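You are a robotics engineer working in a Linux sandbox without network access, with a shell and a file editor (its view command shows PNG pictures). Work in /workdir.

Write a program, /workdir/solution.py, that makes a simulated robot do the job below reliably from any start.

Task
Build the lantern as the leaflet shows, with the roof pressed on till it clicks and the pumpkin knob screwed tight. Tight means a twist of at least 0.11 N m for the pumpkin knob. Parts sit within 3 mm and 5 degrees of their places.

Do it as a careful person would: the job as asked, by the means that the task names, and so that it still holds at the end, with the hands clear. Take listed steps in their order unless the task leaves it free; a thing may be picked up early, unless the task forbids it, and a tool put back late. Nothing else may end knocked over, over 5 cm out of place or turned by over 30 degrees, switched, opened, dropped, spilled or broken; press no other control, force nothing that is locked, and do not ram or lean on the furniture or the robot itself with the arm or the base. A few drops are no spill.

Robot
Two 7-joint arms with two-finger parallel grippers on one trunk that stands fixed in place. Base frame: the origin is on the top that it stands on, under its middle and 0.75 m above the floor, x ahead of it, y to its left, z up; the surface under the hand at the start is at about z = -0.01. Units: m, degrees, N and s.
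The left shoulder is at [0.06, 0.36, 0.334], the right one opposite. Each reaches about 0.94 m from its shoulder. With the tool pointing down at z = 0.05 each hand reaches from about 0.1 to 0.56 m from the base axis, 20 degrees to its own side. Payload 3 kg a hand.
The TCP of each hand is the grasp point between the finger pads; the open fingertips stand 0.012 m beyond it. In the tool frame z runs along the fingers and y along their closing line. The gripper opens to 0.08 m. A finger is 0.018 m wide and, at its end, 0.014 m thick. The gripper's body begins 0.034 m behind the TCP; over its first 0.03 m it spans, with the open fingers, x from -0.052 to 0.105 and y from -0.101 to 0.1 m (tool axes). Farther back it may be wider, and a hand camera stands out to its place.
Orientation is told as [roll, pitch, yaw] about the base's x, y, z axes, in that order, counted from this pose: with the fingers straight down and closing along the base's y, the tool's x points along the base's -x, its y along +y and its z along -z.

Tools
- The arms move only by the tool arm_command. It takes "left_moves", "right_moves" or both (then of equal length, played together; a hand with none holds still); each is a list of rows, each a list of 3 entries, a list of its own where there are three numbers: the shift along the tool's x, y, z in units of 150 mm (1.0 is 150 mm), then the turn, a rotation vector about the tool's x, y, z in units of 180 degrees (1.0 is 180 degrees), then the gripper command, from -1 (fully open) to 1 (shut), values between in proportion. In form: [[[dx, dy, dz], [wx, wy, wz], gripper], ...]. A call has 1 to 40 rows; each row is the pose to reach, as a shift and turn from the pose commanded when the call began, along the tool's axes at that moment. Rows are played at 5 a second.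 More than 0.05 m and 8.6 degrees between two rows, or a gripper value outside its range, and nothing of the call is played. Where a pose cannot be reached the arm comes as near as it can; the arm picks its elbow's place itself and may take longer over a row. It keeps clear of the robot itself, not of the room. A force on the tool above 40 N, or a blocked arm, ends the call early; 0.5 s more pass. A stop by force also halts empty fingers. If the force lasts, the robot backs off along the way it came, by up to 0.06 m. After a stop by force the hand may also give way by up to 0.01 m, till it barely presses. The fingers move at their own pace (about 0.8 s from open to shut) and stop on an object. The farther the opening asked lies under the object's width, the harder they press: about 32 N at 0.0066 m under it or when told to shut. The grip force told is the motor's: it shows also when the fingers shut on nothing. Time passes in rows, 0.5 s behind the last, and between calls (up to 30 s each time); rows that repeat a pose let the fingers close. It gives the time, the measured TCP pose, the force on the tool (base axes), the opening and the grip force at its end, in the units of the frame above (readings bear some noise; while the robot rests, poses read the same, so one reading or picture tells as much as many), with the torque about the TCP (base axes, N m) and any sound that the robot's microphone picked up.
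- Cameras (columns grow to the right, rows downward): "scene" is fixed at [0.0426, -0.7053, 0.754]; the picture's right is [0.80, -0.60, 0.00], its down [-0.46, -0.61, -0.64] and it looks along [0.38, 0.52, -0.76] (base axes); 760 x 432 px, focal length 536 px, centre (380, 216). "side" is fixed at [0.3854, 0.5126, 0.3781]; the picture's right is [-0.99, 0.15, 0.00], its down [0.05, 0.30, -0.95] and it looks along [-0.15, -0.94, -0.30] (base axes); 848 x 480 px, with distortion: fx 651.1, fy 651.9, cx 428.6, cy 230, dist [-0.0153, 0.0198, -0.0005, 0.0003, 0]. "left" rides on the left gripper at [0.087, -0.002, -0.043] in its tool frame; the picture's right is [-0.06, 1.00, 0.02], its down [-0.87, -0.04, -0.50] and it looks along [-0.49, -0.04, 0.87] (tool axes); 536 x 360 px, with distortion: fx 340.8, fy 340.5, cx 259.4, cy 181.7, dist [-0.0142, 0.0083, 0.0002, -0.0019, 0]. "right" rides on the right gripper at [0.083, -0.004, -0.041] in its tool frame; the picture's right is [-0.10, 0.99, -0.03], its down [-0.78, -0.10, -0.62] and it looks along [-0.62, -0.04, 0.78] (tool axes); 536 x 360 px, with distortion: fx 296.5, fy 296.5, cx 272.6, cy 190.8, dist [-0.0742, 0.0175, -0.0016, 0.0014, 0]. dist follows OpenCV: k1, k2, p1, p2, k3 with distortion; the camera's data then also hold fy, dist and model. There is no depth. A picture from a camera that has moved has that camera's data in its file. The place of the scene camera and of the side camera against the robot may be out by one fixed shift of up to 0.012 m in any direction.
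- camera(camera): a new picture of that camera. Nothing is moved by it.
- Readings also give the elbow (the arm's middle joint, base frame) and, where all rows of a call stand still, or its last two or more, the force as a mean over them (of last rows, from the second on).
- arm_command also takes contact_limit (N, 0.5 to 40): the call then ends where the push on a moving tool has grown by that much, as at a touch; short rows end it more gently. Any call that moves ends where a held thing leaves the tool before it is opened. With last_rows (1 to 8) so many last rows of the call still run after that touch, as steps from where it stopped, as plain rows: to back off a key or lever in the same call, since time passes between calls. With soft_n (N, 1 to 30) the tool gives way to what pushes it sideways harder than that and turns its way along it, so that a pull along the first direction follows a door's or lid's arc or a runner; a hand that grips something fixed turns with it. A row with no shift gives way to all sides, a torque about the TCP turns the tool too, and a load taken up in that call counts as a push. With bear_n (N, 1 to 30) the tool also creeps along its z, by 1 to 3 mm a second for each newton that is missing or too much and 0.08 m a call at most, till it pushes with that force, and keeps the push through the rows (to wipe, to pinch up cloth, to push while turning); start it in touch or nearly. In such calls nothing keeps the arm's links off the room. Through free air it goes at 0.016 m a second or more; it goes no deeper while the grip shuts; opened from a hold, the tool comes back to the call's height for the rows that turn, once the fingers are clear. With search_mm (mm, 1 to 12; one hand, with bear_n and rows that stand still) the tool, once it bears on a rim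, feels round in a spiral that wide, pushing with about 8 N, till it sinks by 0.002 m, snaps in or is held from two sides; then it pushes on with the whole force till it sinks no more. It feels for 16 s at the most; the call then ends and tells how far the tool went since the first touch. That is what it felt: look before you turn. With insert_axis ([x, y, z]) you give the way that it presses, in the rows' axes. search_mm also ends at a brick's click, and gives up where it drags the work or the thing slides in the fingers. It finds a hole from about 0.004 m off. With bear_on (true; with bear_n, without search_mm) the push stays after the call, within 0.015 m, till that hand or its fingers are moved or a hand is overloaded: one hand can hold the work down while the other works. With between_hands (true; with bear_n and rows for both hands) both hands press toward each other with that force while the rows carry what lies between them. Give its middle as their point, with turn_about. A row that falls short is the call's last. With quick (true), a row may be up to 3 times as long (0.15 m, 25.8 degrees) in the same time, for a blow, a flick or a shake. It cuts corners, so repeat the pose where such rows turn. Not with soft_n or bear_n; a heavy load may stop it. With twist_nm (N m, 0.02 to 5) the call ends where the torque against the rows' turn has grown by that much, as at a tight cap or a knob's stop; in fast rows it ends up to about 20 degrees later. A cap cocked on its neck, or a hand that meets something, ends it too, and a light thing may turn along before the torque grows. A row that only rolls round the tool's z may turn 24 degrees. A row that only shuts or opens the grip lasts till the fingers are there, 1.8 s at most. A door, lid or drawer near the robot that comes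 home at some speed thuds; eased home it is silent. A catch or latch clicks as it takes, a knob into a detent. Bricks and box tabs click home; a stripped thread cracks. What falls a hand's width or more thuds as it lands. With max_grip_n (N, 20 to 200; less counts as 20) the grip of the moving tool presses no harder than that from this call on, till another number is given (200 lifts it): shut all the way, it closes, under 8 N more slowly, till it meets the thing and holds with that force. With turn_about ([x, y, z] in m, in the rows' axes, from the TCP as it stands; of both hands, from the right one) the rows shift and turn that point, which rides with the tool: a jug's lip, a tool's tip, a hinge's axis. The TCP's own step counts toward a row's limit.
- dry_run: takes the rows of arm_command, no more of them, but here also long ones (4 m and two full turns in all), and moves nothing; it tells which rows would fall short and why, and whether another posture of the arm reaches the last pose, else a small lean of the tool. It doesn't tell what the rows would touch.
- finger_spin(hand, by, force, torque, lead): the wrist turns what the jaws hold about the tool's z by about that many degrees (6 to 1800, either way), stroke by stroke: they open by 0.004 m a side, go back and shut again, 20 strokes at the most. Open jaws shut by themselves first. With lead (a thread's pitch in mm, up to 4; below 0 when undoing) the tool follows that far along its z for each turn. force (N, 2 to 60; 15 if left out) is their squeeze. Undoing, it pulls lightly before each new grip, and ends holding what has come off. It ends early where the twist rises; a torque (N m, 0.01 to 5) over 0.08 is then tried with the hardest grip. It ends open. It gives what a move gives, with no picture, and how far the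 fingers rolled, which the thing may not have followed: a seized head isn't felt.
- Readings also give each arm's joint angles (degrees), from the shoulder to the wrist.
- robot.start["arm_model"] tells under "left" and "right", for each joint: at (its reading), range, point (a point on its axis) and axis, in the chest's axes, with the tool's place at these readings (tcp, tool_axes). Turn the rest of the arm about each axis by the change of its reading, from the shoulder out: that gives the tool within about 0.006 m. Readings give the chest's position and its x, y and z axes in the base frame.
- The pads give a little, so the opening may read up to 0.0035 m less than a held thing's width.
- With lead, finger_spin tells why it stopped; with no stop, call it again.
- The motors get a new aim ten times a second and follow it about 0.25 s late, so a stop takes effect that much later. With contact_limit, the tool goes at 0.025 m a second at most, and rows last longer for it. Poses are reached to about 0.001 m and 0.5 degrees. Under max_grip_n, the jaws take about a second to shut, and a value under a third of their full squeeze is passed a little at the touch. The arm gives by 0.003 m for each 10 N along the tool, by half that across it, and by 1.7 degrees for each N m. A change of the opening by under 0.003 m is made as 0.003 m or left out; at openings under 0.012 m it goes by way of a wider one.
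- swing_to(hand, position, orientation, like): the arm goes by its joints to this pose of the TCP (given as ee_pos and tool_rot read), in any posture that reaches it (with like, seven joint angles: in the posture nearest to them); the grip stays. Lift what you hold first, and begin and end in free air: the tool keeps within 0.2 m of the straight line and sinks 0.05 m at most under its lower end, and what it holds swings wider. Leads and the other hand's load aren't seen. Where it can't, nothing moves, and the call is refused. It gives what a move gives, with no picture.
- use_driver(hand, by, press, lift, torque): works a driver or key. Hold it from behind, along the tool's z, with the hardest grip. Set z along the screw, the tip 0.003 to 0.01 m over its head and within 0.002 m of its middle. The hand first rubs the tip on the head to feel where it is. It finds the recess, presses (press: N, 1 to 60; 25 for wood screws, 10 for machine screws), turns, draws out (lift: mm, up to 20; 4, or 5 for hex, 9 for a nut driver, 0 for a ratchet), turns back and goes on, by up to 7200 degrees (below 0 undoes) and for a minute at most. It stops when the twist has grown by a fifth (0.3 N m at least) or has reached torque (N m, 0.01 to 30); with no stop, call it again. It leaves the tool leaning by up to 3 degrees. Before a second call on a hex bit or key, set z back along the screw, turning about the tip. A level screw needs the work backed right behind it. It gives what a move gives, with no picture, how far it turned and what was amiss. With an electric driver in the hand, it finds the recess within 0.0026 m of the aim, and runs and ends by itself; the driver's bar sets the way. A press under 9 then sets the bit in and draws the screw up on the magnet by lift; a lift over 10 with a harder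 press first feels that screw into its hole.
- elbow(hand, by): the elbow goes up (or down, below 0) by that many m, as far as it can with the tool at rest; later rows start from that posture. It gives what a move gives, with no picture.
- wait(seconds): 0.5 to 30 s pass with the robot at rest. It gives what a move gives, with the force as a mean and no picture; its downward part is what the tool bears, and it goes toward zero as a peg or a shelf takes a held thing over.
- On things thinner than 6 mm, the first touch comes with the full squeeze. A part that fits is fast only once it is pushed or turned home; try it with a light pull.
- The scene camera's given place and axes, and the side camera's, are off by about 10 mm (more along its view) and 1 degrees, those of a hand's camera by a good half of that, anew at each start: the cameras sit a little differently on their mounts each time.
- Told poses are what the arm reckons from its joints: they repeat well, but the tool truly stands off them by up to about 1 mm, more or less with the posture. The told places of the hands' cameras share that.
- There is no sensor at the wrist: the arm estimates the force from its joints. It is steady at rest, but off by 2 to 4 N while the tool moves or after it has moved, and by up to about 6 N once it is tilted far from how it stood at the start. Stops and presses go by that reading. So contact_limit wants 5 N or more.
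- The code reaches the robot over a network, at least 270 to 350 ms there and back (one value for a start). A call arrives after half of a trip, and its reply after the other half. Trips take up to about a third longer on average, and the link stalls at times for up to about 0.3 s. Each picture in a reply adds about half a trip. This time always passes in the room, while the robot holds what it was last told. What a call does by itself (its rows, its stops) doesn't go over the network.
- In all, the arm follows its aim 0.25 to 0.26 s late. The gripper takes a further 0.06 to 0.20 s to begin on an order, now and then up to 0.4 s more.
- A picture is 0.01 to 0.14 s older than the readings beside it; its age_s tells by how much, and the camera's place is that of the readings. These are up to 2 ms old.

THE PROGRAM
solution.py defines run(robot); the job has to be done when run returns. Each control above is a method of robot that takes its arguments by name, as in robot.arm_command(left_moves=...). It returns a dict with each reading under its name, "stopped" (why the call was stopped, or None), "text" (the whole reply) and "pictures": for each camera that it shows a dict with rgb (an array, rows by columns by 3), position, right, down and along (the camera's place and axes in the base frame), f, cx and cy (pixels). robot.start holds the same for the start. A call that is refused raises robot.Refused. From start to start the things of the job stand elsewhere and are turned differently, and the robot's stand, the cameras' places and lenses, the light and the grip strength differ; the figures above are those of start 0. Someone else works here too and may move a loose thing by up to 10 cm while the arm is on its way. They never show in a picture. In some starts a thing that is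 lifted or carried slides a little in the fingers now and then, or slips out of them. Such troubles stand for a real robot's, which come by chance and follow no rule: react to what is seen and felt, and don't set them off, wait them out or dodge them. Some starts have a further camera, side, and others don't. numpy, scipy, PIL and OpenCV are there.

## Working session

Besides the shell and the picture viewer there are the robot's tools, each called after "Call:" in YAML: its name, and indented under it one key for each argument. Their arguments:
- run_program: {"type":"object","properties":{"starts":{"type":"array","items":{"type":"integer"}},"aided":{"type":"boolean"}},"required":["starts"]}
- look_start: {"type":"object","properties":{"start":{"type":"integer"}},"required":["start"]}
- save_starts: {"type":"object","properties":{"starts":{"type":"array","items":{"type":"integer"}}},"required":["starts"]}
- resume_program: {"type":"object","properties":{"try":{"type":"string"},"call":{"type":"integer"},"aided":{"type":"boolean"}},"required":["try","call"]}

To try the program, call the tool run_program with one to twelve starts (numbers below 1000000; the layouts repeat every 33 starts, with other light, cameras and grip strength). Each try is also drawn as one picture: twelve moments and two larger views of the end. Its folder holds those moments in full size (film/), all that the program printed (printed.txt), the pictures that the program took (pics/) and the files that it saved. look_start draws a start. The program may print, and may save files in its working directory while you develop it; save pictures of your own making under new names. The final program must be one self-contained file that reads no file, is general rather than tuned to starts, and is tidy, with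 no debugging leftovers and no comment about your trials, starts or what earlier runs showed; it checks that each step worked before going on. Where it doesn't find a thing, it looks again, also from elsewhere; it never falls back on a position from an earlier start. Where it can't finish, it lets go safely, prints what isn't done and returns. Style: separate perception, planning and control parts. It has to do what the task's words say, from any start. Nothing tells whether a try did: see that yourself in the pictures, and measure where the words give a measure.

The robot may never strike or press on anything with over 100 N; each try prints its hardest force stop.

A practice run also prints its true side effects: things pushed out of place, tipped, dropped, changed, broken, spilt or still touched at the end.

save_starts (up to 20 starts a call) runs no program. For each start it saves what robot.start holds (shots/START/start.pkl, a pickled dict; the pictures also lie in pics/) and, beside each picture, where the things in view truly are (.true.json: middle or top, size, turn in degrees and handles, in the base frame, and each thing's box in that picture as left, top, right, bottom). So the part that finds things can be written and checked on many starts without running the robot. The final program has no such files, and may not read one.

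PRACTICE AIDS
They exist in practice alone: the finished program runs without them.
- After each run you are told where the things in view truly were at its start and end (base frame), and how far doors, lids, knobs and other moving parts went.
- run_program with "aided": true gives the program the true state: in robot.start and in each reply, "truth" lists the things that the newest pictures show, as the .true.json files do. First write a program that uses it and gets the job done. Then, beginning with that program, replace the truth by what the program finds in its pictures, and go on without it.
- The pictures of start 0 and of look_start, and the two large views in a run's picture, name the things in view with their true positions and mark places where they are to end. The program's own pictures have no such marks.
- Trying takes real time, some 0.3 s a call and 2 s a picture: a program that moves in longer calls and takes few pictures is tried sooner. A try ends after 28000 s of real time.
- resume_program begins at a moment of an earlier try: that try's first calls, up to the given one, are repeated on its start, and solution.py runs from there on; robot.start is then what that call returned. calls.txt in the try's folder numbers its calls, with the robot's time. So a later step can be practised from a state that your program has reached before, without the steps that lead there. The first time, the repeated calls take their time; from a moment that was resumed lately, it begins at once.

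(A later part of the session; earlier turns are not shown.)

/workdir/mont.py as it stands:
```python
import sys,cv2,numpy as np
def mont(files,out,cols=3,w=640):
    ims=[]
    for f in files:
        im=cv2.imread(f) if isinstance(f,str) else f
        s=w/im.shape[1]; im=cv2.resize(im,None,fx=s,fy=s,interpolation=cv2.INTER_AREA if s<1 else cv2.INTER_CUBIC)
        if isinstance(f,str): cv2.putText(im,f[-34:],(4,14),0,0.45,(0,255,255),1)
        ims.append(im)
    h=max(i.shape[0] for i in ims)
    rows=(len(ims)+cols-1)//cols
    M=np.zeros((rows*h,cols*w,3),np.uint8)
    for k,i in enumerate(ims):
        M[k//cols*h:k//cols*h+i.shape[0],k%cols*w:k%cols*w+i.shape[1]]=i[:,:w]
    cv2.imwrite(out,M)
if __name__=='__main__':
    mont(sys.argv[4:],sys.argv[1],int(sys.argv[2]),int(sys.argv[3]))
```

View /workdir/v/m1.jpg

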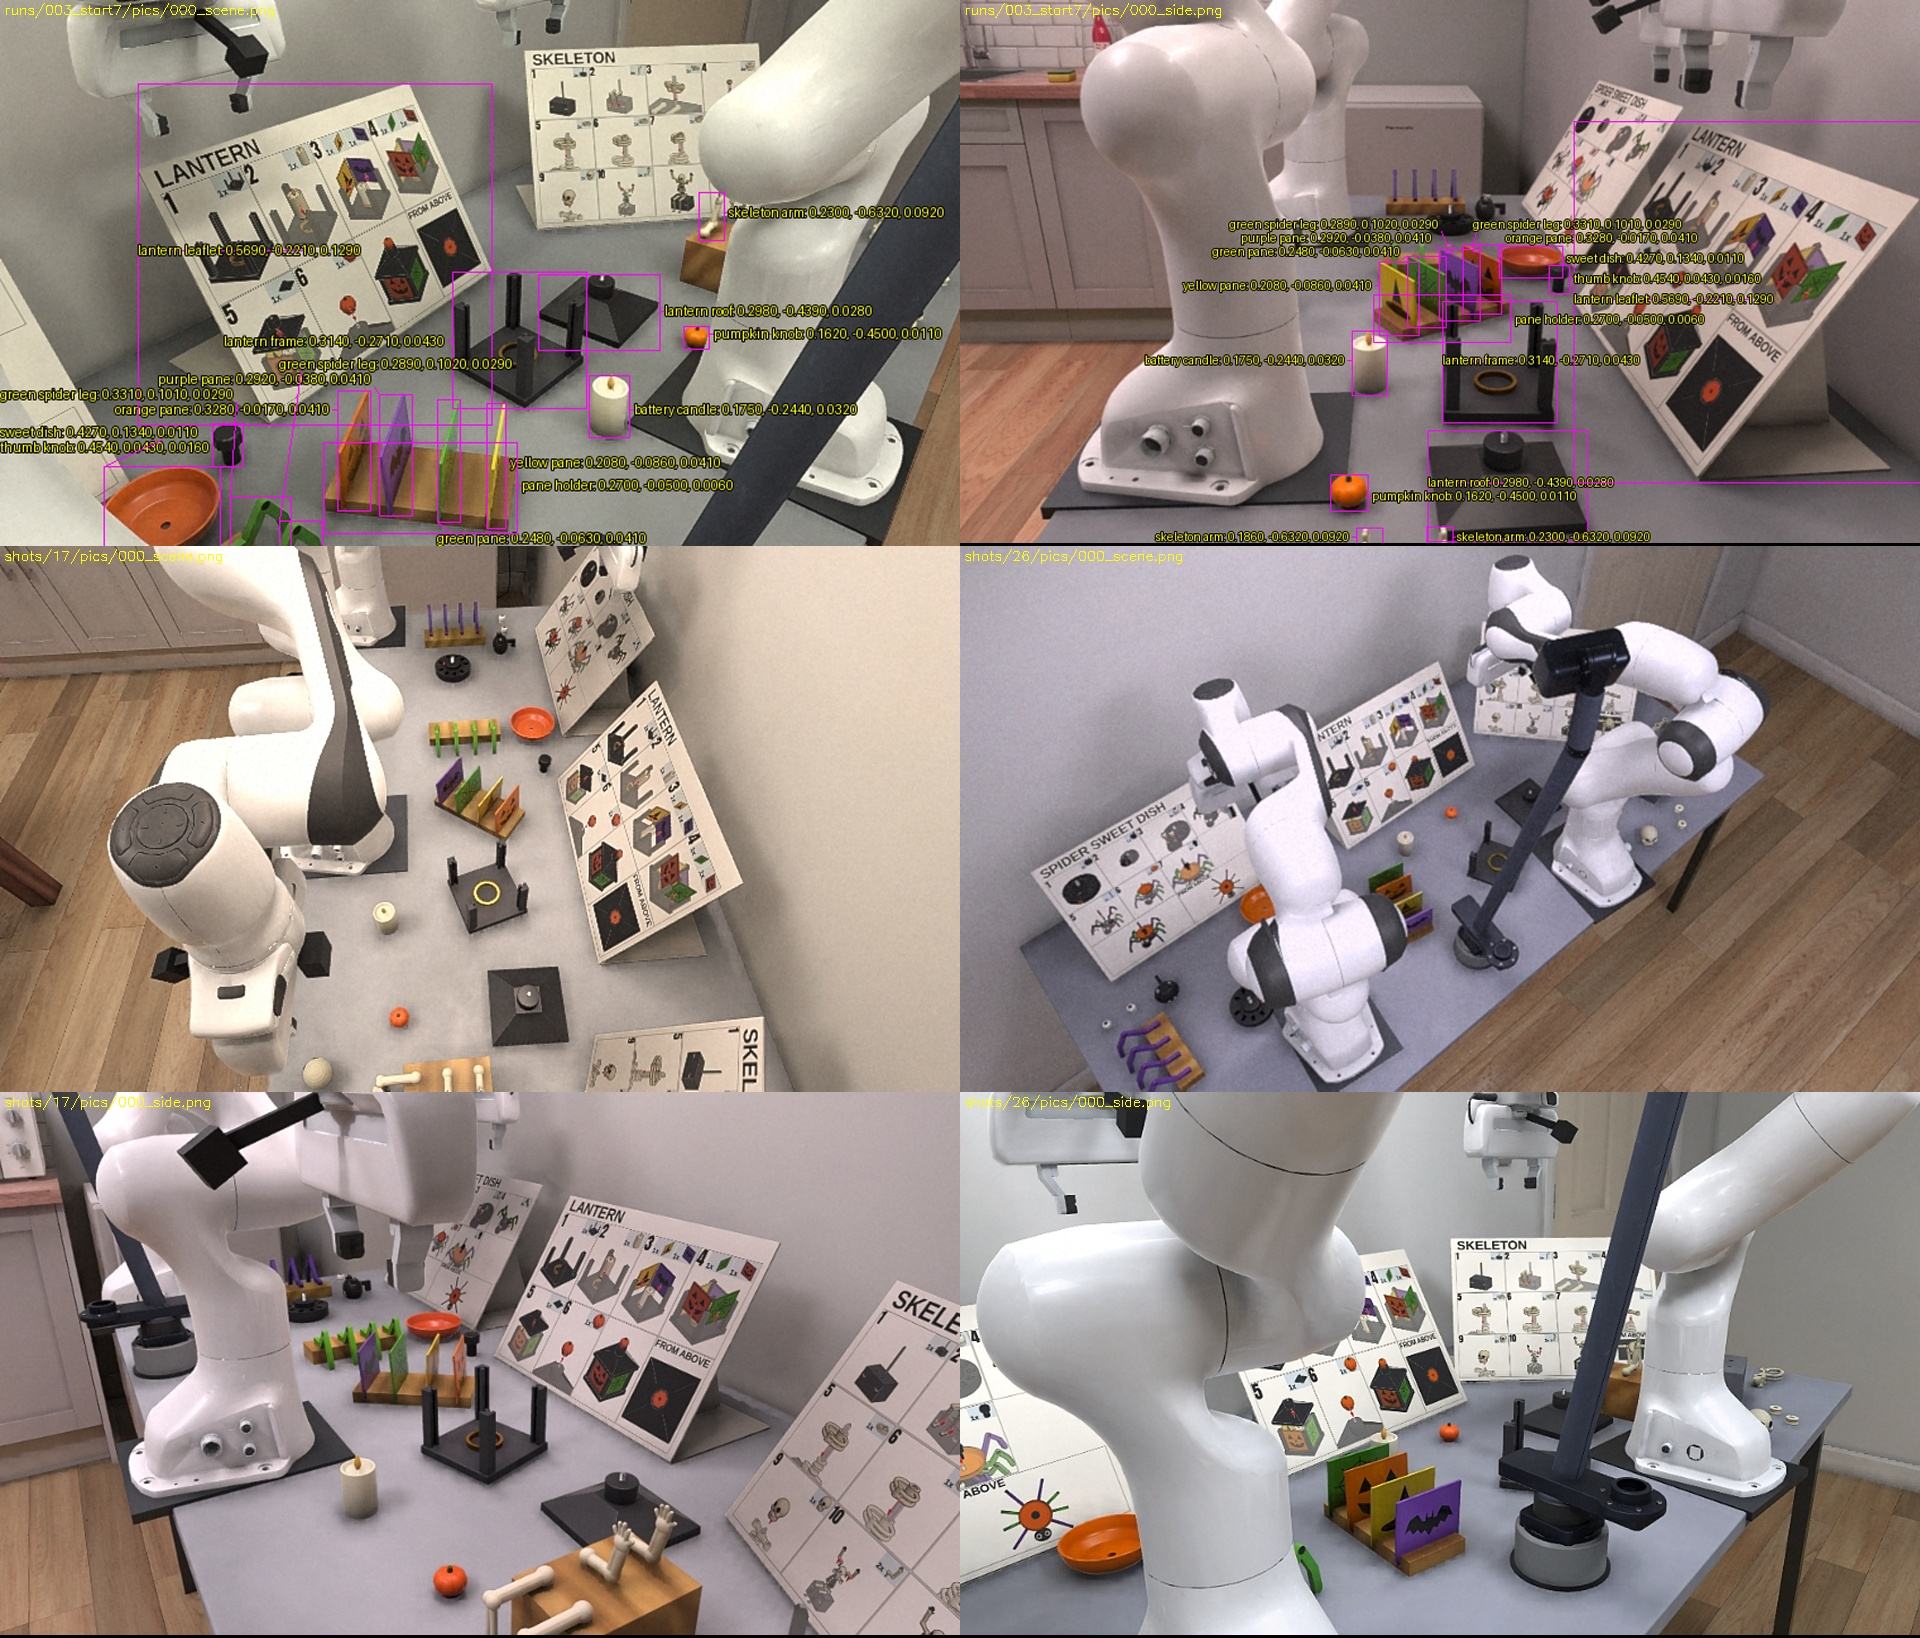

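```bash
cd /workdir; cat > solution.py <<'E'
import numpy as np, pickle, time
from scipy.spatial.transform import Rotation as Rot
R0=np.diag([-1.,1,-1])
def rpy(r,p,y): return Rot.from_euler('xyz',[r,p,y],degrees=True).as_matrix()@R0
class B:
    def __init__(s,robot):
        s.r=robot; s.last=robot.start; s.g={'left':-1,'right':-1}; s.log=[]
    def pose(s,h): return np.array(s.last[h+'_ee_pos']), rpy(*s.last[h+'_tool_rot'])
    def move(s,h,p,R,step=0.04,**k):
        p0,Ra=s.pose(h); d=Ra.T@(np.array(p)-p0); w=Rot.from_matrix(Ra.T@R).as_rotvec(degrees=True)
        n=int(max(1,np.ceil(np.linalg.norm(d)/step),np.ceil(np.linalg.norm(w)/8)))
        rows=[[(d*(i+1)/n/0.15).tolist(),(w*(i+1)/n/180).tolist(),s.g[h]] for i in range(n)]
        s.last=s.r.arm_command(**{h+'_moves':rows},**k)
        p1,R1=s.pose(h)
        print('move',h,np.round(p,4),'err mm',np.round((p1-p)*1000,1),np.round(Rot.from_matrix(R1@R.T).as_rotvec(degrees=True),2),s.last['stopped'],s.last['time'],s.last[h+'_joint angles'],s.last[h+'_contact_force'],s.last[h+'_torque'],list(s.last['pictures']))
    def pic(s,c):
        r=s.r.camera(camera=c); s.log.append((c,r,{k:v for k,v in s.last.items() if k!='pictures'})); return r
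def run(robot):
    b=B(robot)
    print([a for a in dir(robot) if not a.startswith('_')])
    T={t['name']:t for t in robot.start['truth']}
    b.move('left',[0.4,0.25,0.35],rpy(0,0,0))
    print(b.last['text']); print({k:v for k,v in b.last.items() if k not in('pictures','text')})
    F=np.array(T['lantern frame']['centre'])
    b.move('right',[F[0],F[1],0.25],rpy(0,0,0))
    r=b.pic('right'); print({k:v for k,v in r.items() if k not in('pictures',)})
    for yaw,z in [(0,0.12),(45,0.12),(90,0.12),(135,0.14),(45,0.2),(-45,0.14),(-90,0.14)]:
        b.move('right',[F[0],F[1],z],rpy(0,0,yaw)); b.pic('right')
    b.move('right',[F[0]+0.03,F[1],0.11],rpy(0,20,0)); b.pic('right')
    b.move('right',[F[0]+0.03,F[1]+0.04,0.11],rpy(0,25,0)); b.pic('right')
    b.move('right',[F[0]+0.03,F[1]-0.04,0.11],rpy(0,25,0)); b.pic('right')
    b.move('right',[F[0],F[1]-0.04,0.15],rpy(25,0,0)); b.pic('right')
    b.move('right',[F[0],F[1]+0.04,0.15],rpy(-25,0,0)); b.pic('right')
    Rf=np.array(T['lantern roof']['centre'])
    b.move('right',[Rf[0],Rf[1],0.15],rpy(0,0,0)); b.pic('right')
    b.move('right',[Rf[0],Rf[1],0.085],rpy(0,0,0)); b.pic('right')
    b.move('right',[Rf[0],Rf[1],0.085],rpy(0,0,60)); b.pic('right')
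    b.move('right',[Rf[0],Rf[1],0.16],rpy(0,0,-60)); b.pic('right')
    K=np.array(T['pumpkin knob']['centre'])
    p0,Ra=b.pose('right')
    d=Ra.T@(K-p0)
    r=robot.dry_run(right_moves=[[(d*k/0.15).tolist(),[0,0,0],-1] for k in (0.25,0.5,0.75,1)]); print(r)
    b.move('right',[K[0]+0.07,K[1],0.12],rpy(0,20,0)); b.pic('right')
    H=np.array(T['pane holder']['centre'])
    b.move('right',[0.3,-0.3,0.2],rpy(0,0,0))
    b.move('right',[H[0],H[1],0.2],rpy(0,0,30)); b.pic('right')
    b.move('right',[H[0],H[1],0.12],rpy(0,0,30)); b.pic('right')
    b.move('right',[H[0],H[1],0.12],rpy(0,0,120)); b.pic('right')
    b.move('right',[H[0],H[1],0.2],rpy(0,0,120)); b.pic('right')
    r=robot.swing_to(hand='right',position=[0.35,-0.36,0.3],orientation=[0,0,0]); print(r)
    b.last=r
    b.pic('scene')
    pickle.dump(b.log,open('log.pkl','wb'))
E
```

```text
(no output)
```

Call:
run_program:
  starts: [7]
  aided: true

```text
start 7: the program ran to its end; ended at 58 s after 49 calls; force stops 0; side effects: none; picture: runs/004_start7/film.png
truly, at the start (base frame, m): lantern frame middle [0.314, -0.271, 0.043], turned -94.0 degrees; battery candle middle [0.175, -0.244, 0.032], turned -42.0 degrees; orange pane middle [0.328, -0.017, 0.041], turned 120.0 degrees; green pane middle [0.248, -0.063, 0.041], turned -60.0 degrees; purple pane middle [0.292, -0.038, 0.041], turned 120.0 degrees; yellow pane middle [0.208, -0.086, 0.041], turned -60.0 degrees; lantern roof middle [0.298, -0.439, 0.028], turned -88.0 degrees; pumpkin knob middle [0.162, -0.45, 0.011], turned -123.0 degrees; lantern leaflet middle [0.569, -0.221, 0.129], turned -88.0 degrees; thumb knob middle [0.454, 0.043, 0.016], turned 99.0 degrees; skeleton arm middle [0.23, -0.632, 0.092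], turned -90.0 degrees; sweet dish middle [0.427, 0.134, 0.011], turned 88.0 degrees; green spider leg middle [0.331, 0.101, 0.029], turned -90.0 degrees; skeleton arm middle [0.186, -0.632, 0.092], turned -90.0 degrees; green spider leg middle [0.289, 0.102, 0.029], turned -90.0 degrees; pane holder middle [0.27, -0.05, 0.006], turned -60.0 degrees
truly, at the end (base frame, m): lantern frame middle [0.314, -0.271, 0.043], turned -94.0 degrees; battery candle middle [0.175, -0.244, 0.032], turned -42.0 degrees; orange pane middle [0.328, -0.017, 0.041], turned 120.0 degrees; green pane middle [0.248, -0.063, 0.041], turned -60.0 degrees; purple pane middle [0.292, -0.038, 0.041], turned 120.0 degrees; yellow pane middle [0.208, -0.086, 0.041], turned -60.0 degrees; lantern roof middle [0.298, -0.439, 0.028], turned -88.0 degrees; pumpkin knob middle [0.162, -0.45, 0.011], turned -123.0 degrees; lantern leaflet middle [0.569, -0.221, 0.129], turned -88.0 degrees; spider leaflet middle [0.588, 0.342, 0.129], turned -88.0 degrees; green spider leg middle [0.331, 0.101, 0.029], turned -90.0 degrees; sweet dish middle [0.427, 0.134, 0.011], turned 88.0 degrees; skeleton arm middle [0.23, -0.632, 0.092], turned -90.0 degrees; spider body middle [0.313, 0.367, 0.022], turned -110.0 degrees; green spider leg middle [0.289, 0.102, 0.029], turned -90.0 degrees; skeleton arm middle [0.186, -0.632, 0.092], turned -90.0 degrees
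099, -0.2091, 0.576], 'chest position': [-0.0001, 0.0001, 0.3341], 'chest axes': [[1.0, 0.0, 0.0], [0.0, 1.0, 0.0], [0.0, 0.0, 1.0]], 'truth': [{'name': 'lantern frame', 'centre': [0.314, -0.271, 0.043], 'size': [0.116, 0.116, 0.092], 'yaw': -94.0, 'tilt': 0, 'foot_top_z': [-0.003, 0.089]}, {'name': 'battery candle', 'centre': [0.175, -0.244, 0.032], 'size': [0.038, 0.038, 0.071], 'yaw': -42.0, 'tilt': 0, 'foot_top_z': [-0.003, 0.068]}, {'name': 'orange pane', 'centre': [0.328, -0.017, 0.041], 'size': [0.089, 0.003, 0.077], 'yaw': 120.0, 'tilt': 3, 'foot_top_z': [0.003, 0.08]}, {'name': 'green pane', 'centre': [0.248, -0.063, 0.041], 'size': [0.089, 0.003, 0.077], 'yaw': -60.0, 'tilt': 3, 'foot_top_z': [0.003, 0.08]}, {'name': 'purple pane', 'centre': [0.292, -0.038, 0.041], 'size': [0.089, 0.003, 0.077], 'yaw': 120.0, 'tilt': 3, 'foot_top_z': [0.003, 0.08]}, {'name': 'yellow pane', 'centre': [0.208, -0.086, 0.041], 'size': [0.089, 0.003, 0.077], 'yaw': -60.0, 'tilt': 3, 'foot_top_z': [0.003, 0.08]}, {'name': 'lantern roof', 'centre': [0.298, -0.439, 0.028], 'size': [0.122, 0.122, 0.062], 'yaw': -88.0, 'tilt': 0, 'foot_top_z': [-0.003, 0.059]}, {'name': 'pumpkin knob', 'centre': [0.162, -0.45, 0.011], 'size': [0.031, 0.031, 0.029], 'yaw': -123.0, 'tilt': 0, 'foot_top_z': [-0.003, 0.026]}, {'name': 'lantern leaflet', 'centre': [0.569, -0.221, 0.129], 'size': [0.42, 0.193, 0.265], 'yaw': -88.0, 'tilt': 0, 'foot_top_z': [-0.003, 0.262]}, {'name': 'spider leaflet', 'centre': [0.588, 0.342, 0.129], 'size': [0.42, 0.193, 0.265], 'yaw': -88.0, 'tilt': 0, 'foot_top_z': [-0.003, 0.262]}, {'name': 'green spider leg', 'centre': [0.331, 0.101, 0.029], 'size': [0.078, 0.008, 0.062], 'yaw': -90.0, 'tilt': 2, 'foot_top_z': [-0.003, 0.062]}, {'name': 'sweet dish', 'centre': [0.427, 0.134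, 0.011], 'size': [0.104, 0.101, 0.029], 'yaw': 88.0, 'tilt': 0, 'foot_top_z': [-0.003, 0.026]}, {'name': 'skeleton arm', 'centre': [0.23, -0.632, 0.092], 'size': [0.056, 0.015, 0.08], 'yaw': -90.0, 'tilt': 3, 'foot_top_z': [0.051, 0.134]}, {'name': 'spider body', 'centre': [0.313, 0.367, 0.022], 'size': [0.092, 0.092, 0.05], 'yaw': -110.0, 'tilt': 0, 'foot_top_z': [-0.003, 0.047]}, {'name': 'green spider leg', 'centre': [0.289, 0.102, 0.029], 'size': [0.078, 0.008, 0.062], 'yaw': -90.0, 'tilt': 2, 'foot_top_z': [-0.003, 0.062]}, {'name': 'skeleton arm', 'centre': [0.186, -0.632, 0.092], 'size': [0.056, 0.015, 0.08], 'yaw': -90.0, 'tilt': 3, 'foot_top_z': [0.051, 0.134]}], 'pictures': {}}
```

```bash
cd /workdir; ls runs/004_start7 runs/004_start7/pics | head -60 | tr '\n' ' '; cut -c1-420 runs/004_start7/printed.txt; head -5 runs/004_start7/calls.txt | cut -c1-300
```

```text
runs/004_start7: calls.txt film film.png log.pkl pics printed.txt solution.py  runs/004_start7/pics: 000_left.json 000_left.png 000_right.json 000_right.png 000_scene.json 000_scene.png 000_side.json 000_side.png 004_right.json 004_right.png 006_right.json 006_right.png 008_right.json 008_right.png 011_right.json 011_right.png 013_right.json 013_right.png 016_right.json 016_right.png 018_right.json 018_right.png 021_right.json 021_right.png 023_right.json 023_right.png 026_right.json 026_right.png 028_right.json 028_right.png 030_right.json 030_right.png 033_right.json 033_right.png 035_right.json 035_right.png 037_right.json 037_right.png 040_right.json 040_right.png 042_right.json 042_right.png 045_right.json 045_right.png 049_right.json 049_right.png 051_right.json 051_right.png 053_right.json 053_right.png ['Refused', 'start']
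move left [0.4  0.25 0.35] err mm [ 0.  -0.5 -0.3] [0. 0. 0.] None 3.3 [26.4, -35.4, -7.5, 149.4, -4.8, 65.8, 22.2] [-0.2, -1.1, -0.5] [0.24, -0.12, 0.27] []
time: 3.3
left_ee_pos: [0.4, 0.2495, 0.3497]
left_tool_rot: [0.0, 0.0, 0.0]
left_contact_force: [-0.2, -1.1, -0.5]
left_torque: [0.24, -0.12, 0.27]
left_gripper_width: 0.08
left_gripper_force: 0.1
left_joint angles: [26.4, -35.4, -7.5, 149.4, -4.8, 65.8, 22.2]
left_elbow: [-0.0401, 0.4209, 0.6388]
right_ee_pos: [0.4378, -0.4597, 0.3547]
right_tool_rot: [0.2, -0.1, 0.0]
right_contact_force: [0.0, 0.8, -0.6]
right_torque: [-0.06, 0.06, -0.09]
right_gripper_width: 0.08
right_gripper_force: 0.0
right_joint angles: [-14.6, -28.8, -0.3, 144.1, 0.1, 64.7, -14.9]
right_elbow: [-0.0182, -0.3399, 0.6509]
left joints allow a turn about the tool's z of: [280.0, -140.0]
chest position: [-0.0001, 0.0001, 0.3341]
chest axes: [[1.0, 0.0, 0.0], [0.0, 1.0, 0.0], [0.0, 0.0, 1.0]]
{'stopped': None, 'time': 3.3, 'left_ee_pos': [0.4, 0.2495, 0.3497], 'left_tool_rot': [0.0, 0.0, 0.0], 'left_contact_force': [-0.2, -1.1, -0.5], 'left_torque': [0.24, -0.12, 0.27], 'left_gripper_width': 0.08, 'left_gripper_force': 0.1, 'left_joint angles': [26.4, -35.4, -7.5, 149.4, -4.8, 65.8, 22.2], 'left_elbow': [-0.0401, 0.4209, 0.6388], 'right_ee_pos': [0.4378, -0.4597, 0.3547], 'right_tool_rot': [0.2, -0.1, 0.0
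move right [ 0.314 -0.271  0.25 ] err mm [-0.5 -1.   0.2] [ 0.2 -0.1  0. ] None 5.6 [4.3, -50.6, 17.4, 172.6, 16.1, 57.6, 6.8] [1.3, -1.4, -1.4] [0.17, 0.13, 0.03] []
{'stopped': None, 'text': 'taken', 'taken': '', 'truth': [{'name': 'lantern frame', 'centre': [0.314, -0.271, 0.043], 'size': [0.116, 0.116, 0.092], 'yaw': -94.0, 'tilt': 0, 'foot_top_z': [-0.003, 0.089]}, {'name': 'battery candle', 'centre': [0.175, -0.244, 0.032], 'size': [0.038, 0.038, 0.071], 'yaw': -42.0, 'tilt': 0, 'foot_top_z': [-0.003, 0.068]}, {'name': 'orange pane', 'centre': [0.328, -0.017, 0.041], 'size':
move right [ 0.314 -0.271  0.12 ] err mm [ 0.4  0.4 -0.3] [-0.3  0.1  0. ] None 8.0 [-35.4, -47.5, 78.9, 173.0, 72.5, 49.2, -26.2] [0.9, 0.4, -0.2] [-0.05, 0.11, -0.05] []
move right [ 0.314 -0.271  0.12 ] err mm [-0.2 -0.4  0.1] [ 0.21 -0.07  0.5 ] None 10.6 [-33.2, -42.0, 75.1, 173.8, 69.1, 44.1, -70.2] [2.9, -0.7, -1.5] [0.02, 0.28, -0.02] []
move right [ 0.314 -0.271  0.12 ] err mm [0.3 0.1 0.2] [ 0.1 -0.  -0.4] None 13.2 [-32.8, -41.0, 74.6, 173.7, 68.0, 43.1, -113.6] [1.3, 0.3, -1.6] [-0.05, 0.13, 0.0] []
move right [ 0.314 -0.271  0.14 ] err mm [ 0.1  0.4 -0.1] [-0.07 -0.21  0.3 ] None 15.6 [-31.1, -51.2, 72.4, 173.8, 67.9, 53.1, -159.1] [1.5, -1.4, -1.1] [0.03, 0.25, -0.05] []
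move right [ 0.314 -0.271  0.2  ] err mm [ 0.  -0.4  0.5] [-0.07  0.21 -0.7 ] None 19.3 [-33.3, -72.5, 65.1, 171.3, 62.8, 76.4, -69.4] [0.5, 0.2, -2.2] [-0.11, 0.01, -0.07] []
move right [ 0.314 -0.271  0.14 ] err mm [-0.1 -0.1 -0.5] [0.  0.  0.1] None 23.0 [-38.2, -76.7, 83.3, 172.2, 81.5, 77.8, 14.6] [-0.5, 0.3, -1.8] [-0.04, -0.03, 0.05] []
move right [ 0.314 -0.271  0.14 ] err mm [-0.1  0.1 -0.4] [0.1 0.  0.1] None 25.4 [-38.0, -75.5, 82.9, 172.3, 81.1, 76.7, 59.8] [0.8, -0.1, -0.7] [-0.02, 0.16, -0.02] []
move right [ 0.344 -0.271  0.11 ] err mm [0.  0.6 0.3] [-0.28  0.1   0.2 ] None 29.7 [-64.6, -48.0, 90.2, 156.4, 58.1, 69.3, -28.3] [0.6, -0.8, -1.2] [0.02, 0.13, 0.02] []
move right [ 0.344 -0.231  0.11 ] err mm [-0.3 -0.4  0. ] [-0.09 -0.2  -0.06] None 31.2 [-65.8, -46.3, 93.4, 151.6, 56.1, 73.6, -22.4] [1.5, -0.4, -2.1] [0.02, 0.19, 0.11] []
move right [ 0.344 -0.311  0.11 ] err mm [ 0.6 -0.1 -0.2] [0.63 0.1  0.  ] None 32.9 [-74.5, -46.8, 91.8, 154.9, 53.0, 71.5, -33.3] [1.4, 1.0, -2.6] [-0.08, 0.3, 0.16] []
move right [ 0.314 -0.311  0.15 ] err mm [ 1.3  0.7 -1.4] [-1.3   1.    0.21] None 35.4 [-57.8, -60.8, 70.0, 173.7, 80.8, 82.8, -55.3] [-0.7, 1.4, -2.6] [0.01, -0.08, 0.08] []
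move right [ 0.314 -0.231  0.15 ] err mm [  0.7 -78.4  -2.2] [47.9   0.98 -0.32] None 36.9 [-58.1, -64.2, 71.8, 173.8, 82.3, 85.3, -54.9] [-0.8, 0.4, -3.3] [0.05, -0.07, -0.07] []
move right [ 0.298 -0.439  0.15 ] err mm [ 16.7 129.6  -2.2] [22.9   1.01 -0.1 ] None 38.4 [-58.1, -64.1, 71.8, 173.8, 82.2, 85.3, -54.9] [-0.8, 0.5, -3.1] [0.02, -0.06, -0.07] []
move right [ 0.298 -0.439  0.085] err mm [ 16.7 129.6  62.8] [22.9   1.03 -0.  ] None 40.0 [-58.1, -64.1, 71.8, 173.8, 82.2, 85.3, -54.9] [-0.8, 0.4, -3.0] [0.01, -0.07, -0.08] []
move right [ 0.298 -0.439  0.085] err mm [ 1.1 -0.9 -0.1] [0.14 0.04 0.2 ] None 42.9 [-78.1, -58.5, 94.0, 173.7, 90.2, 58.4, -131.0] [0.5, 0.5, -2.4] [-0.1, 0.14, -0.03] []
move right [ 0.298 -0.439  0.16 ] err mm [  1.7  -1.3 -73.1] [ -0.    -0.12 116.5 ] None 44.4 [-77.4, -63.5, 94.5, 173.7, 91.5, 63.3, -126.9] [0.5, 0.1, -2.2] [0.05, 0.09, 0.03] []
{'stopped': None, 'text': 'right hand would fall short: row 1, 2, 3, 4 (row 1: joint 4 at its end (1 is at the shoulder); short by 0.038 m and 0.0 degrees; no clear posture reaches the last pose from here)', 'right hand would fall short': 'row 1, 2, 3, 4 (row 1: joint 4 at its end (1 is at the shoulder); short by 0.038 m and 0.0 degrees; no clear posture reaches the last pose from here)', 'truth': [{'name': 'lantern 
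move right [ 0.232 -0.45   0.12 ] err mm [ 64.9   8.7 -30.9] [  9.5  -17.03  52.24] None 46.3 [-76.9, -65.5, 94.4, 173.7, 89.8, 65.3, -122.1] [0.9, -0.1, -2.1] [0.07, 0.1, -0.04] []
move right [ 0.3 -0.3  0.2] err mm [  -1.8 -137.5 -108.8] [ 0.21  1.48 51.39] None 47.8 [-75.7, -67.6, 94.2, 173.8, 90.0, 67.3, -119.7] [-0.8, 0.2, -2.4] [-0.05, -0.11, -0.08] []
move right [ 0.27 -0.05  0.2 ] err mm [  29.5 -384.3 -107.8] [-0.1   1.51 21.39] None 48.8 [-74.7, -68.7, 94.2, 173.8, 90.2, 68.5, -118.8] [-0.4, 0.1, -2.4] [0.02, -0.02, -0.1] []
move right [ 0.27 -0.05  0.12] err mm [  30.2 -379.5  -27.9] [-0.34  1.95 20.88] None 50.3 [-73.5, -68.6, 94.3, 173.7, 89.7, 68.4, -116.9] [2.4, -1.2, -1.6] [0.12, 0.31, 0.0] []
move right [ 0.27 -0.05  0.12] err mm [  30.6 -375.6  -27.9] [ -1.59   1.6  -68.11] None 51.9 [-72.8, -69.4, 94.3, 173.6, 89.7, 69.6, -117.1] [1.2, 0.3, -1.5] [0.0, 0.04, -0.16] []
move right [ 0.27 -0.05  0.2 ] err mm [  31.7 -370.5 -107. ] [ -1.49   1.69 -67.21] None 53.5 [-71.5, -70.5, 94.2, 173.7, 89.8, 70.8, -116.9] [0.6, -0.9, -1.1] [-0.02, -0.03, -0.05] []
{'stopped': None, 'text': 'time: 57.1\nleft_ee_pos: [0.3999, 0.2496, 0.3497]\nleft_tool_rot: [0.0, 0.0, 0.0]\nleft_contact_force: [-0.4, -0.6, -0.8]\nleft_torque: [0.16, -0.21, 0.21]\nleft_gripper_width: 0.08\nleft_gripper_force: 0.1\nleft_joint angles: [26.3, -35.4, -7.5, 149.4, -4.7, 65.8, 22.2]\nleft_elbow: [-0.0401, 0.4209, 0.6388]\nright_ee_pos: [0.35, -0.36, 0.3]\nright_tool_rot: [0.2, 0.0, 0.2]\nright_contact_
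1 3.3 s arm_command
2 5.6 s arm_command
3 6.0 s camera
4 8.0 s arm_command
5 8.4 s camera
```

```bash
cd /workdir; python3 mont.py v/m1.jpg 2 1000 runs/004_start7/pics/{006,008,021,023,033,035}_right.png
```

```text
(no output)
```

View /workdir/v/m1.jpg

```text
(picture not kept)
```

```bash
mkdir -p /workdir/src; cd /workdir; cat > src/00_head.py <<'E'
"""Builds the toy lantern: candle, four panes, roof and pumpkin knob.

The file has four parts: geometry, perception, planning and control.
Lengths are in metres and angles in radians, except where the robot is spoken to.
"""
import itertools

import cv2
import numpy as np
from scipy import ndimage
from scipy.spatial.transform import Rotation

# ======================================================================================
# GEOMETRY
# ======================================================================================

MM = 0.001
DEG = np.pi / 180
HANDS = ("left", "right")
UP = np.array([0.0, 0.0, 1.0])
TOOL_DOWN = np.diag([-1.0, 1.0, -1.0])


def other(hand):
    return HANDS[1 - HANDS.index(hand)]


def wrap(angle, period=2 * np.pi):
    return (angle + period / 2) % period - period / 2


def unit(v):
    return v / np.maximum(np.linalg.norm(v, axis=-1, keepdims=True), 1e-12)


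def turn(axis, angle):
    """Rotation matrices about coordinate axis 0, 1 or 2; the angle may be an array."""
    c, s = np.cos(angle), np.sin(angle)
    i, j = (axis + 1) % 3, (axis + 2) % 3
    rot = np.zeros(np.shape(angle) + (3, 3))
    rot[..., axis, axis] = 1
    rot[..., i, i], rot[..., j, j], rot[..., i, j], rot[..., j, i] = c, c, -s, s
    return rot


def rot_exp(vector):
    return Rotation.from_rotvec(vector).as_matrix()


def rot_log(rot):
    return Rotation.from_matrix(rot).as_rotvec()


def pose(position=(0, 0, 0), rot=np.eye(3)):
    """4 x 4 poses from positions and rotations."""
    position, rot = np.asarray(position, float), np.asarray(rot, float)
    out = np.zeros(np.broadcast_shapes(position.shape[:-1], rot.shape[:-2]) + (4, 4))
    out[..., :3, :3], out[..., :3, 3], out[..., 3, 3] = rot, position, 1
    return out


def inverse(p):
    rot = np.swapaxes(p[..., :3, :3], -1, -2)
    return pose(-(rot @ p[..., :3, 3:])[..., 0], rot)


def apply(p, points):
    return np.asarray(points) @ p[:3, :3].T + p[:3, 3]


def shifted(p, shift):
    """The pose moved along the base's axes."""
    return pose(p[..., :3, 3] + shift, p[..., :3, :3])


def nudge(step):
    """The pose for a step of three shifts and a rotation vector."""
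    return pose(step[:3], rot_exp(step[3:]))


def upright(x, y, z, yaw=0.0):
    return pose((x, y, z), turn(2, yaw))


def yaw_of(p):
    return np.arctan2(p[1, 0], p[0, 0])


def lean_of(p):
    return np.arccos(np.clip(p[2, 2], -1, 1))


def gap(a, b):
    """Distance and angle between two poses."""
    return (np.linalg.norm(a[:3, 3] - b[:3, 3]),
            np.linalg.norm(rot_log(a[:3, :3].T @ b[:3, :3])))


E
cat > src/30_arm.py <<'E'
# ======================================================================================
# PLANNING
# ======================================================================================

class Kinematics:
    """One arm. Joint vectors follow its Denavit-Hartenberg table, not the readings."""

    UPPER, FORE, CRANK, WRIST, TOOL = 0.316, 0.384, 0.0825, 0.088, 0.207
    TABLE = ((0, 0, 0), (0, 0, -90), (0, UPPER, 90), (CRANK, 0, 90),
             (-CRANK, FORE, -90), (0, 0, 90), (WRIST, 0, 90))
    ZERO = np.array([0, 0, 0, 0, 0, 180, 0]) * DEG
    FLANGE = pose((0, 0, TOOL), turn(2, np.pi))

    def __init__(self, hand, start):
        model = start["arm_model"][hand]
        self.shoulder = np.add(start["chest position"], model["point"][0])
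        mirror = np.sign(model["axis"][0][2])
        self.signs = np.array([mirror, 1, mirror, -1, mirror, -1, mirror])
        ends = self.from_reading(np.transpose(model["range"]))
        self.low, self.high = ends.min(0), ends.max(0)
        self.links = [pose((a, 0, 0), turn(0, twist * DEG)) @ pose((0, 0, d))
                      for a, d, twist in self.TABLE]

    def from_reading(self, degrees):
        return np.asarray(degrees) * DEG * self.signs + self.ZERO

    def to_reading(self, q):
        return (q - self.ZERO) * self.signs / DEG

    def frames(self, q):
        """Poses of the seven links and the tool, shaped (..., 8, 4, 4)."""
        frame, out = pose(self.shoulder), []
        for i, link in enumerate(self.links):
            frame = frame @ link @ pose(rot=turn(2, q[..., i]))
            out.append(frame)
        return np.stack(out + [frame @ self.FLANGE], axis=-3)

    def tool(self, q):
        return self.frames(q)[..., 7, :, :]

    def margin(self, q):
        """The angle left to the nearest joint limit."""
        return np.minimum(q - self.low, self.high - q).min(-1)

    def solve(self, tools, step=4 * DEG):
        """All postures for the tool poses, sampled over the last joint: (pose index, joints)."""
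        a, d3, d5 = self.CRANK, self.UPPER, self.FORE
        rolls = np.arange(self.low[6] + step / 2, self.high[6], step)
        index = np.repeat(np.arange(len(tools)), len(rolls))
        q7 = np.tile(rolls, len(tools))
        last = (tools @ inverse(self.FLANGE))[index]
        rot6 = last[:, :3, :3] @ turn(2, -q7) @ turn(0, -np.pi / 2)
        to_shoulder = self.shoulder - last[:, :3, 3] + self.WRIST * rot6[:, :, 0]
        v = np.einsum("nij,ni->nj", rot6, to_shoulder)
        k_cos, k_sin = d3 * d5 - a * a, -a * (d3 + d5)
        bend = ((v ** 2).sum(1) - 2 * a * a - d3 * d3 - d5 * d5) / (2 * np.hypot(k_cos, k_sin))
        q4 = np.arctan2(k_sin, k_cos) - np.arccos(np.clip(bend, -1, 1))
        u, w = a - a * np.cos(q4) - d3 * np.sin(q4), a * np.sin(q4) - d5 - d3 * np.cos(q4)
        ok = (abs(bend) < 1) & (abs(v[:, 2]) < u) & (q4 > self.low[3])
        index, q7, q4, rot6, v, u, w = (x[ok] for x in (index, q7, q4, rot6, v, u, w))
        found = []
        twist = np.arcsin(v[:, 2] / u)
        for q5 in (twist, wrap(np.pi - twist)):
            q6 = np.arctan2(w, u * np.cos(q5)) - np.arctan2(v[:, 1], v[:, 0])
            rot3 = (rot6 @ turn(2, -q6) @ turn(0, -np.pi / 2) @ turn(2, -q5) @ turn(0, np.pi / 2)
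                    @ turn(2, -q4) @ turn(0, -np.pi / 2))
            for s in (1, -1):
                found.append(np.stack([np.arctan2(s * rot3[:, 1, 2], s * rot3[:, 0, 2]),
                                       s * np.arccos(np.clip(rot3[:, 2, 2], -1, 1)),
                                       np.arctan2(s * rot3[:, 2, 1], -s * rot3[:, 2, 0]),
                                       q4, q5, q6 % (2 * np.pi), q7], axis=1))
        q, index = np.concatenate(found), np.tile(index, 4)
        ok = self.margin(q) > 0
        return index[ok], q[ok]

    def follow(self, q, tools, rounds=4):
        """The postures nearest to q that reach the tool poses, and whether they do."""
        for remaining in range(rounds, -1, -1):
            frames = self.frames(q)
            now = frames[:, 7]
            spin = 0.5 * np.cross(now[:, :3, :3], tools[:, :3, :3], axis=1).sum(2)
            error = np.hstack([tools[:, :3, 3] - now[:, :3, 3], spin])
            if not remaining:
                return q, np.linalg.norm(error, axis=1) < MM
            axes = frames[:, :7, :3, 2]
            jac = np.concatenate([np.cross(axes, now[:, None, :3, 3] - frames[:, :7, :3, 3]), axes], 2)
            gram = np.swapaxes(jac, 1, 2) @ jac + 1e-5 * np.eye(6)
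            q = q + np.clip((jac @ np.linalg.solve(gram, error[..., None]))[..., 0], -0.3, 0.3)


E
cat > t3.py <<'E'
import pickle
exec(open('src/00_head.py').read()); exec(open('src/30_arm.py').read())
for i in (0,7,17,26):
    s=pickle.load(open(f'shots/{i}/start.pkl','rb'))
    for h in HANDS:
        K=Kinematics(h,s); q=K.from_reading(s['arm_model'][h]['at']); T=K.tool(q)
        R=Rotation.from_euler('xyz',s[h+'_tool_rot'],degrees=True).as_matrix()@TOOL_DOWN
        print(i,h,((T[:3,3]-s[h+'_ee_pos'])*1000).round(2),(rot_log(T[:3,:3]@R.T)/DEG).round(2),(K.low/DEG).round(),(K.high/DEG).round())
        idx,Q=K.solve(T[None]); print(len(Q),abs(K.tool(Q)-T).max())
L=pickle.load(open('runs/004_start7/log.pkl','rb'))
s=pickle.load(open(f'shots/7/start.pkl','rb'));h='right';K=Kinematics(h,s)
for c,r,s in L[:-1:2]:
    T=K.tool(K.from_reading(s[h+'_joint angles']));R=Rotation.from_euler('xyz',s[h+'_tool_rot'],degrees=True).as_matrix()@TOOL_DOWN
    p=r['pictures'][c]; C=pose(p['position'],np.stack([p['right'],p['down'],p['along']],1)); X=inverse(pose(s[h+'_ee_pos'],R))@C
    print(((T[:3,3]-s[h+'_ee_pos'])*1000).round(2),(rot_log(T[:3,:3]@R.T)/DEG).round(2),(X[:3,3]*1000).round(2),(rot_log(X[:3,:3])/DEG).round(2),p['age_s'])
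import os
for h in HANDS:
  A=[]
  for i in os.listdir('shots'):
    s=pickle.load(open(f'shots/{i}/start.pkl','rb'));p=s['pictures'][h];R=Rotation.from_euler('xyz',s[h+'_tool_rot'],degrees=True).as_matrix()@TOOL_DOWN
    C=pose(p['position'],np.stack([p['right'],p['down'],p['along']],1)); X=inverse(pose(s[h+'_ee_pos'],R))@C
    A.append([*X[:3,3]*1000,np.arcsin(-X[0,2])/DEG,np.arcsin(X[1,2])/DEG,np.arcsin(X[1,1])/DEG,p['f'],p['cx'],p['cy'],p['dist'][0]])
  np.set_printoptions(suppress=True,linewidth=200);print(np.min(A,0).round(2),np.max(A,0).round(2),sep='\n')
E
python3 t3.py
```

```text
0 left [-0.14  0.05 -0.08] [-0.01 -0.01 -0.01] [-164.  -99. -164. -174. -164.    1. -119.] [164.  99. 164.  -6. 164. 213. 209.]
25 4.996003610813204e-16
0 right [0.13 0.07 0.03] [ 0.01  0.   -0.04] [-164.  -99. -164. -174. -164.    1. -209.] [164.  99. 164.  -6. 164. 213. 119.]
50 1.1458932760999296e-15
7 left [-0.2   0.16  0.06] [0.   0.   0.01] [-164.  -99. -164. -174. -164.    1. -119.] [164.  99. 164.  -6. 164. 213. 209.]
32 5.825689323307737e-16
7 right [-0.14  0.04  0.08] [ 0.02 -0.03 -0.04] [-164.  -99. -164. -174. -164.    1. -209.] [164.  99. 164.  -6. 164. 213. 119.]
53 4.440892098500626e-16
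17 left [-0.06  0.27  0.15] [0.01 0.   0.  ] [-164.  -99. -164. -174. -164.    1. -119.] [164.  99. 164.  -6. 164. 213. 209.]
29 3.9962336825100087e-16
17 right [-0.2  -0.13  0.21] [-0.04  0.01  0.  ] [-164.  -99. -164. -174. -164.    1. -209.] [164.  99. 164.  -6. 164. 213. 119.]
44 5.632498048697976e-16
26 left [-0.4   0.33  0.23] [-0.04  0.   -0.02] [-164.  -99. -164. -174. -164.    1. -119.] [164.  99. 164.  -6. 164. 213. 209.]
61 5.134781488891349e-16
26 right [-0.28  0.28 -0.15] [ 0.02  0.04 -0.03] [-164.  -99. -164. -174. -164.    1. -209.] [164.  99. 164.  -6. 164. 213. 119.]
61 4.440892098500626e-16
[ 0.09 -0.16  0.28] [ 0.01  0.03 -0.01] [ 93.02   6.86 -44.54] [-22.21 -24.01  86.98] 0.035
[-0.46 -0.18 -0.06] [ 0.07  0.13 -0.09] [ 93.05   7.04 -44.71] [-22.25 -23.84  87.24] 0.02
[-0.16  0.11  0.45] [-0.    0.01  0.06] [ 92.89   7.2  -44.49] [-22.4  -23.88  87.24] 0.051
[-0.12  0.07 -0.19] [-0.    0.08  0.04] [ 92.9   6.1 -44.6] [-22.26 -23.83  86.81] 0.027
[-0.32  0.37  0.23] [0.04 0.09 0.1 ] [ 92.97   6.79 -44.6 ] [-22.31 -23.88  87.13] 0.021
[-0.13 -0.11 -0.  ] [ 0.03 -0.   -0.07] [ 93.     6.49 -44.59] [-22.13 -23.98  87.06] 0.03
[-0.11 -0.11 -0.08] [-0.04  0.01  0.04] [ 93.     6.37 -44.73] [-22.26 -23.84  87.02] 0.034
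[-0.57 -0.02 -0.31] [-0.01  0.13 -0.02] [ 93.02   6.52 -44.67] [-22.27 -23.88  87.1 ] 0.029
[0.54 0.61 0.24] [ 0.08 -0.04 -0.03] [ 92.7    6.46 -44.66] [-22.32 -23.81  87.03] 0.041
[-0.23 -0.05  0.06] [-0.06 -0.06 -0.06] [ 92.92   6.75 -44.56] [-22.27 -23.87  87.03] 0.034
[ 0.16  0.48 -0.11] [ 0.05 -0.01  0.02] [ 92.84   6.68 -44.38] [-22.36 -23.85  87.01] 0.025
[ 83.    -5.96 -48.3   29.62  -4.08  -5.34 270.   251.9  169.2   -0.09]
[ 93.81   5.1  -41.1   39.16   3.7    5.74 350.9  284.1  187.4   -0.01]
[ 82.13  -5.5  -46.7   29.11  -3.71  -5.91 272.8  254.6  169.2   -0.09]
[ 95.61   7.5  -39.59  39.02   3.67   5.83 360.4  284.1  190.8   -0.01]
```

```bash
cd /workdir; mkdir -p exp; cat > exp/base.py <<'E'
import pickle
np.set_printoptions(suppress=True,linewidth=200)
def down(x,y,z,yaw=0,pitch=0,roll=0):
    return pose((x,y,z),turn(2,yaw*DEG)@turn(1,pitch*DEG)@turn(0,roll*DEG)@TOOL_DOWN)
class B:
    def __init__(s,robot):
        s.r=robot; s.last=robot.start; s.g={h:float(np.clip(1-robot.start[h+'_gripper_width']/0.04,-1,1)) if robot.start[h+'_gripper_force']<5 else 1 for h in HANDS}; s.log=[]
        s.cmd={h:s.pose(h) for h in HANDS}
        if 'arm_model' in robot.start: s.K={h:Kinematics(h,robot.start) for h in HANDS}
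    def pose(s,h): return pose(s.last[h+'_ee_pos'],Rotation.from_euler('xyz',s.last[h+'_tool_rot'],degrees=True).as_matrix()@TOOL_DOWN)
    def tell(s,h,tag=''):
        P=s.pose(h);T=s.cmd[h]
        extra={k:v for k,v in s.last.items() if not k.startswith(('left_','right_','chest','left j','right j')) and k not in('text','pictures','truth','time') and v}
        print(tag,h,s.last['time'],P[:3,3].round(4),'err',((P[:3,3]-T[:3,3])*1000).round(1),(rot_log(P[:3,:3]@T[:3,:3].T)/DEG).round(2),s.last[h+'_joint angles'],'F',s.last[h+'_contact_force'],s.last[h+'_torque'],'g',s.last[h+'_gripper_width'],s.last[h+'_gripper_force'],extra or '')
    def move(s,h,T,step=0.04,rstep=8,hold=0,tag='move',**k):
        D=inverse(s.cmd[h])@T; d=D[:3,3]; w=rot_log(D[:3,:3])/DEG
        n=int(max(1,np.ceil(np.linalg.norm(d)/step),np.ceil(np.linalg.norm(w)/rstep)))
        rows=[[(d*min(1,(i+1)/n)/0.15).tolist(),(w*min(1,(i+1)/n)/180).tolist(),s.g[h]] for i in range(n+hold)]
        s.last=s.r.arm_command(**{h+'_moves':rows},**k)
        s.cmd[h]=T; s.tell(h,tag)
        if s.last['stopped'] or 'bear_n' in k or 'soft_n' in k or gap(T,s.pose(h))[0]>0.01: s.cmd[h]=s.pose(h)
    def grip(s,h,w,**k):
        s.g[h]=1-w/0.04; s.move(h,s.cmd[h],hold=1,tag='grip',**k)
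    def wait(s,h,t=0.5):
        s.last=s.r.wait(seconds=t); s.tell(h,'wait')
    def swing(s,h,T,like=None):
        o=Rotation.from_matrix(T[:3,:3]@TOOL_DOWN).as_euler('xyz',degrees=True)
        k={} if like is None else {'like':list(map(float,like))}
        try: s.last=s.r.swing_to(hand=h,position=T[:3,3].tolist(),orientation=o.tolist(),**k); s.cmd[h]=T; s.tell(h,'swing'); return True
        except s.r.Refused as e: print('refused',e)
    def joints(s,h,deg):
        return s.swing(h,s.K[h].tool(s.K[h].from_reading(deg)),deg)
    def pic(s,c,tag=''):
        r=s.r.camera(camera=c); s.log.append((tag,c,r['pictures'][c],{k:v for k,v in s.last.items() if k!='pictures'},r.get('truth')))
        cv2.imwrite('p%02d_%s.png'%(len(s.log)-1,tag),r['pictures'][c]['rgb'][...,::-1]); return r
    def truth(s,*names):
        for t in s.last['truth']:
            if t['name'] in names: print('   ',{k:v for k,v in t.items() if k not in('size','box')})
    def save(s): pickle.dump(s.log,open('log.pkl','wb'))
E
cat > exp/e1.py <<'E'
def run(robot):
    b=B(robot); h='left'
    T={t['name']:t for t in robot.start['truth']}
    b.joints('right',[-20,-20,0,90,0,110,0])
    b.joints('right',[0,-20,0,45,0,150,0])
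    F=T['lantern frame']['centre']
    b.move(h,down(F[0],F[1],0.25)); b.wait(h); b.wait(h); b.wait(h); b.pic(h,'frame')
    b.pic('scene','s'); b.pic('side','s')
    for yaw,z,p,r in [(-30,0.13,0,0),(-75,0.13,0,0),(-120,0.13,0,0),(-165,0.13,0,0),(-210,0.13,0,0),(-120,0.13,25,0),(-30,0.13,25,0),(15,0.13,25,0),(60,0.13,0,0),(-30,0.15,0,20),(-30,0.15,0,-20),(-30,.2,-15,0)]:
        b.move(h,down(F[0],F[1],0.05,yaw,p,r)@pose((0,0,0.05-z)),hold=2); b.wait(h); b.pic(h,'frame')
    for name,tag,z0,dz in [('lantern roof','roof',0.04,0.07),('pumpkin knob','knob',0.02,0.08),('battery candle','candle',0.04,0.07),('pane holder','holder',0.05,0.09)]:
        C=T[name]['centre']
        for yaw,p,k in [(-30,0,1.8),(-100,0,1),(-170,10,1),(-120,-20,1),(-60,-15,1)]:
            b.move(h,down(C[0],C[1],z0,yaw,p)@pose((0,0,-dz*k)),hold=3); b.pic(h,tag)
    b.move(h,down(0.38,0.0,0.25,0))
    b.joints('right',[0,-20,0,120,0,80,0])
    b.swing('right',down(0.38,-0.28,0.26,90,-55),[0,0,0,130,0,60,-90]); b.wait('right')
    for yaw in (0,-45,-90,-135,-180,-225):
        b.move(h,down(0.38,0.0,0.25,yaw),hold=3); b.pic('right','hand')
        if yaw%90==0: b.pic('scene','s')
    b.save()
E
cat src/00_head.py src/30_arm.py exp/base.py exp/e1.py > solution.py
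```

```text
(no output)
```

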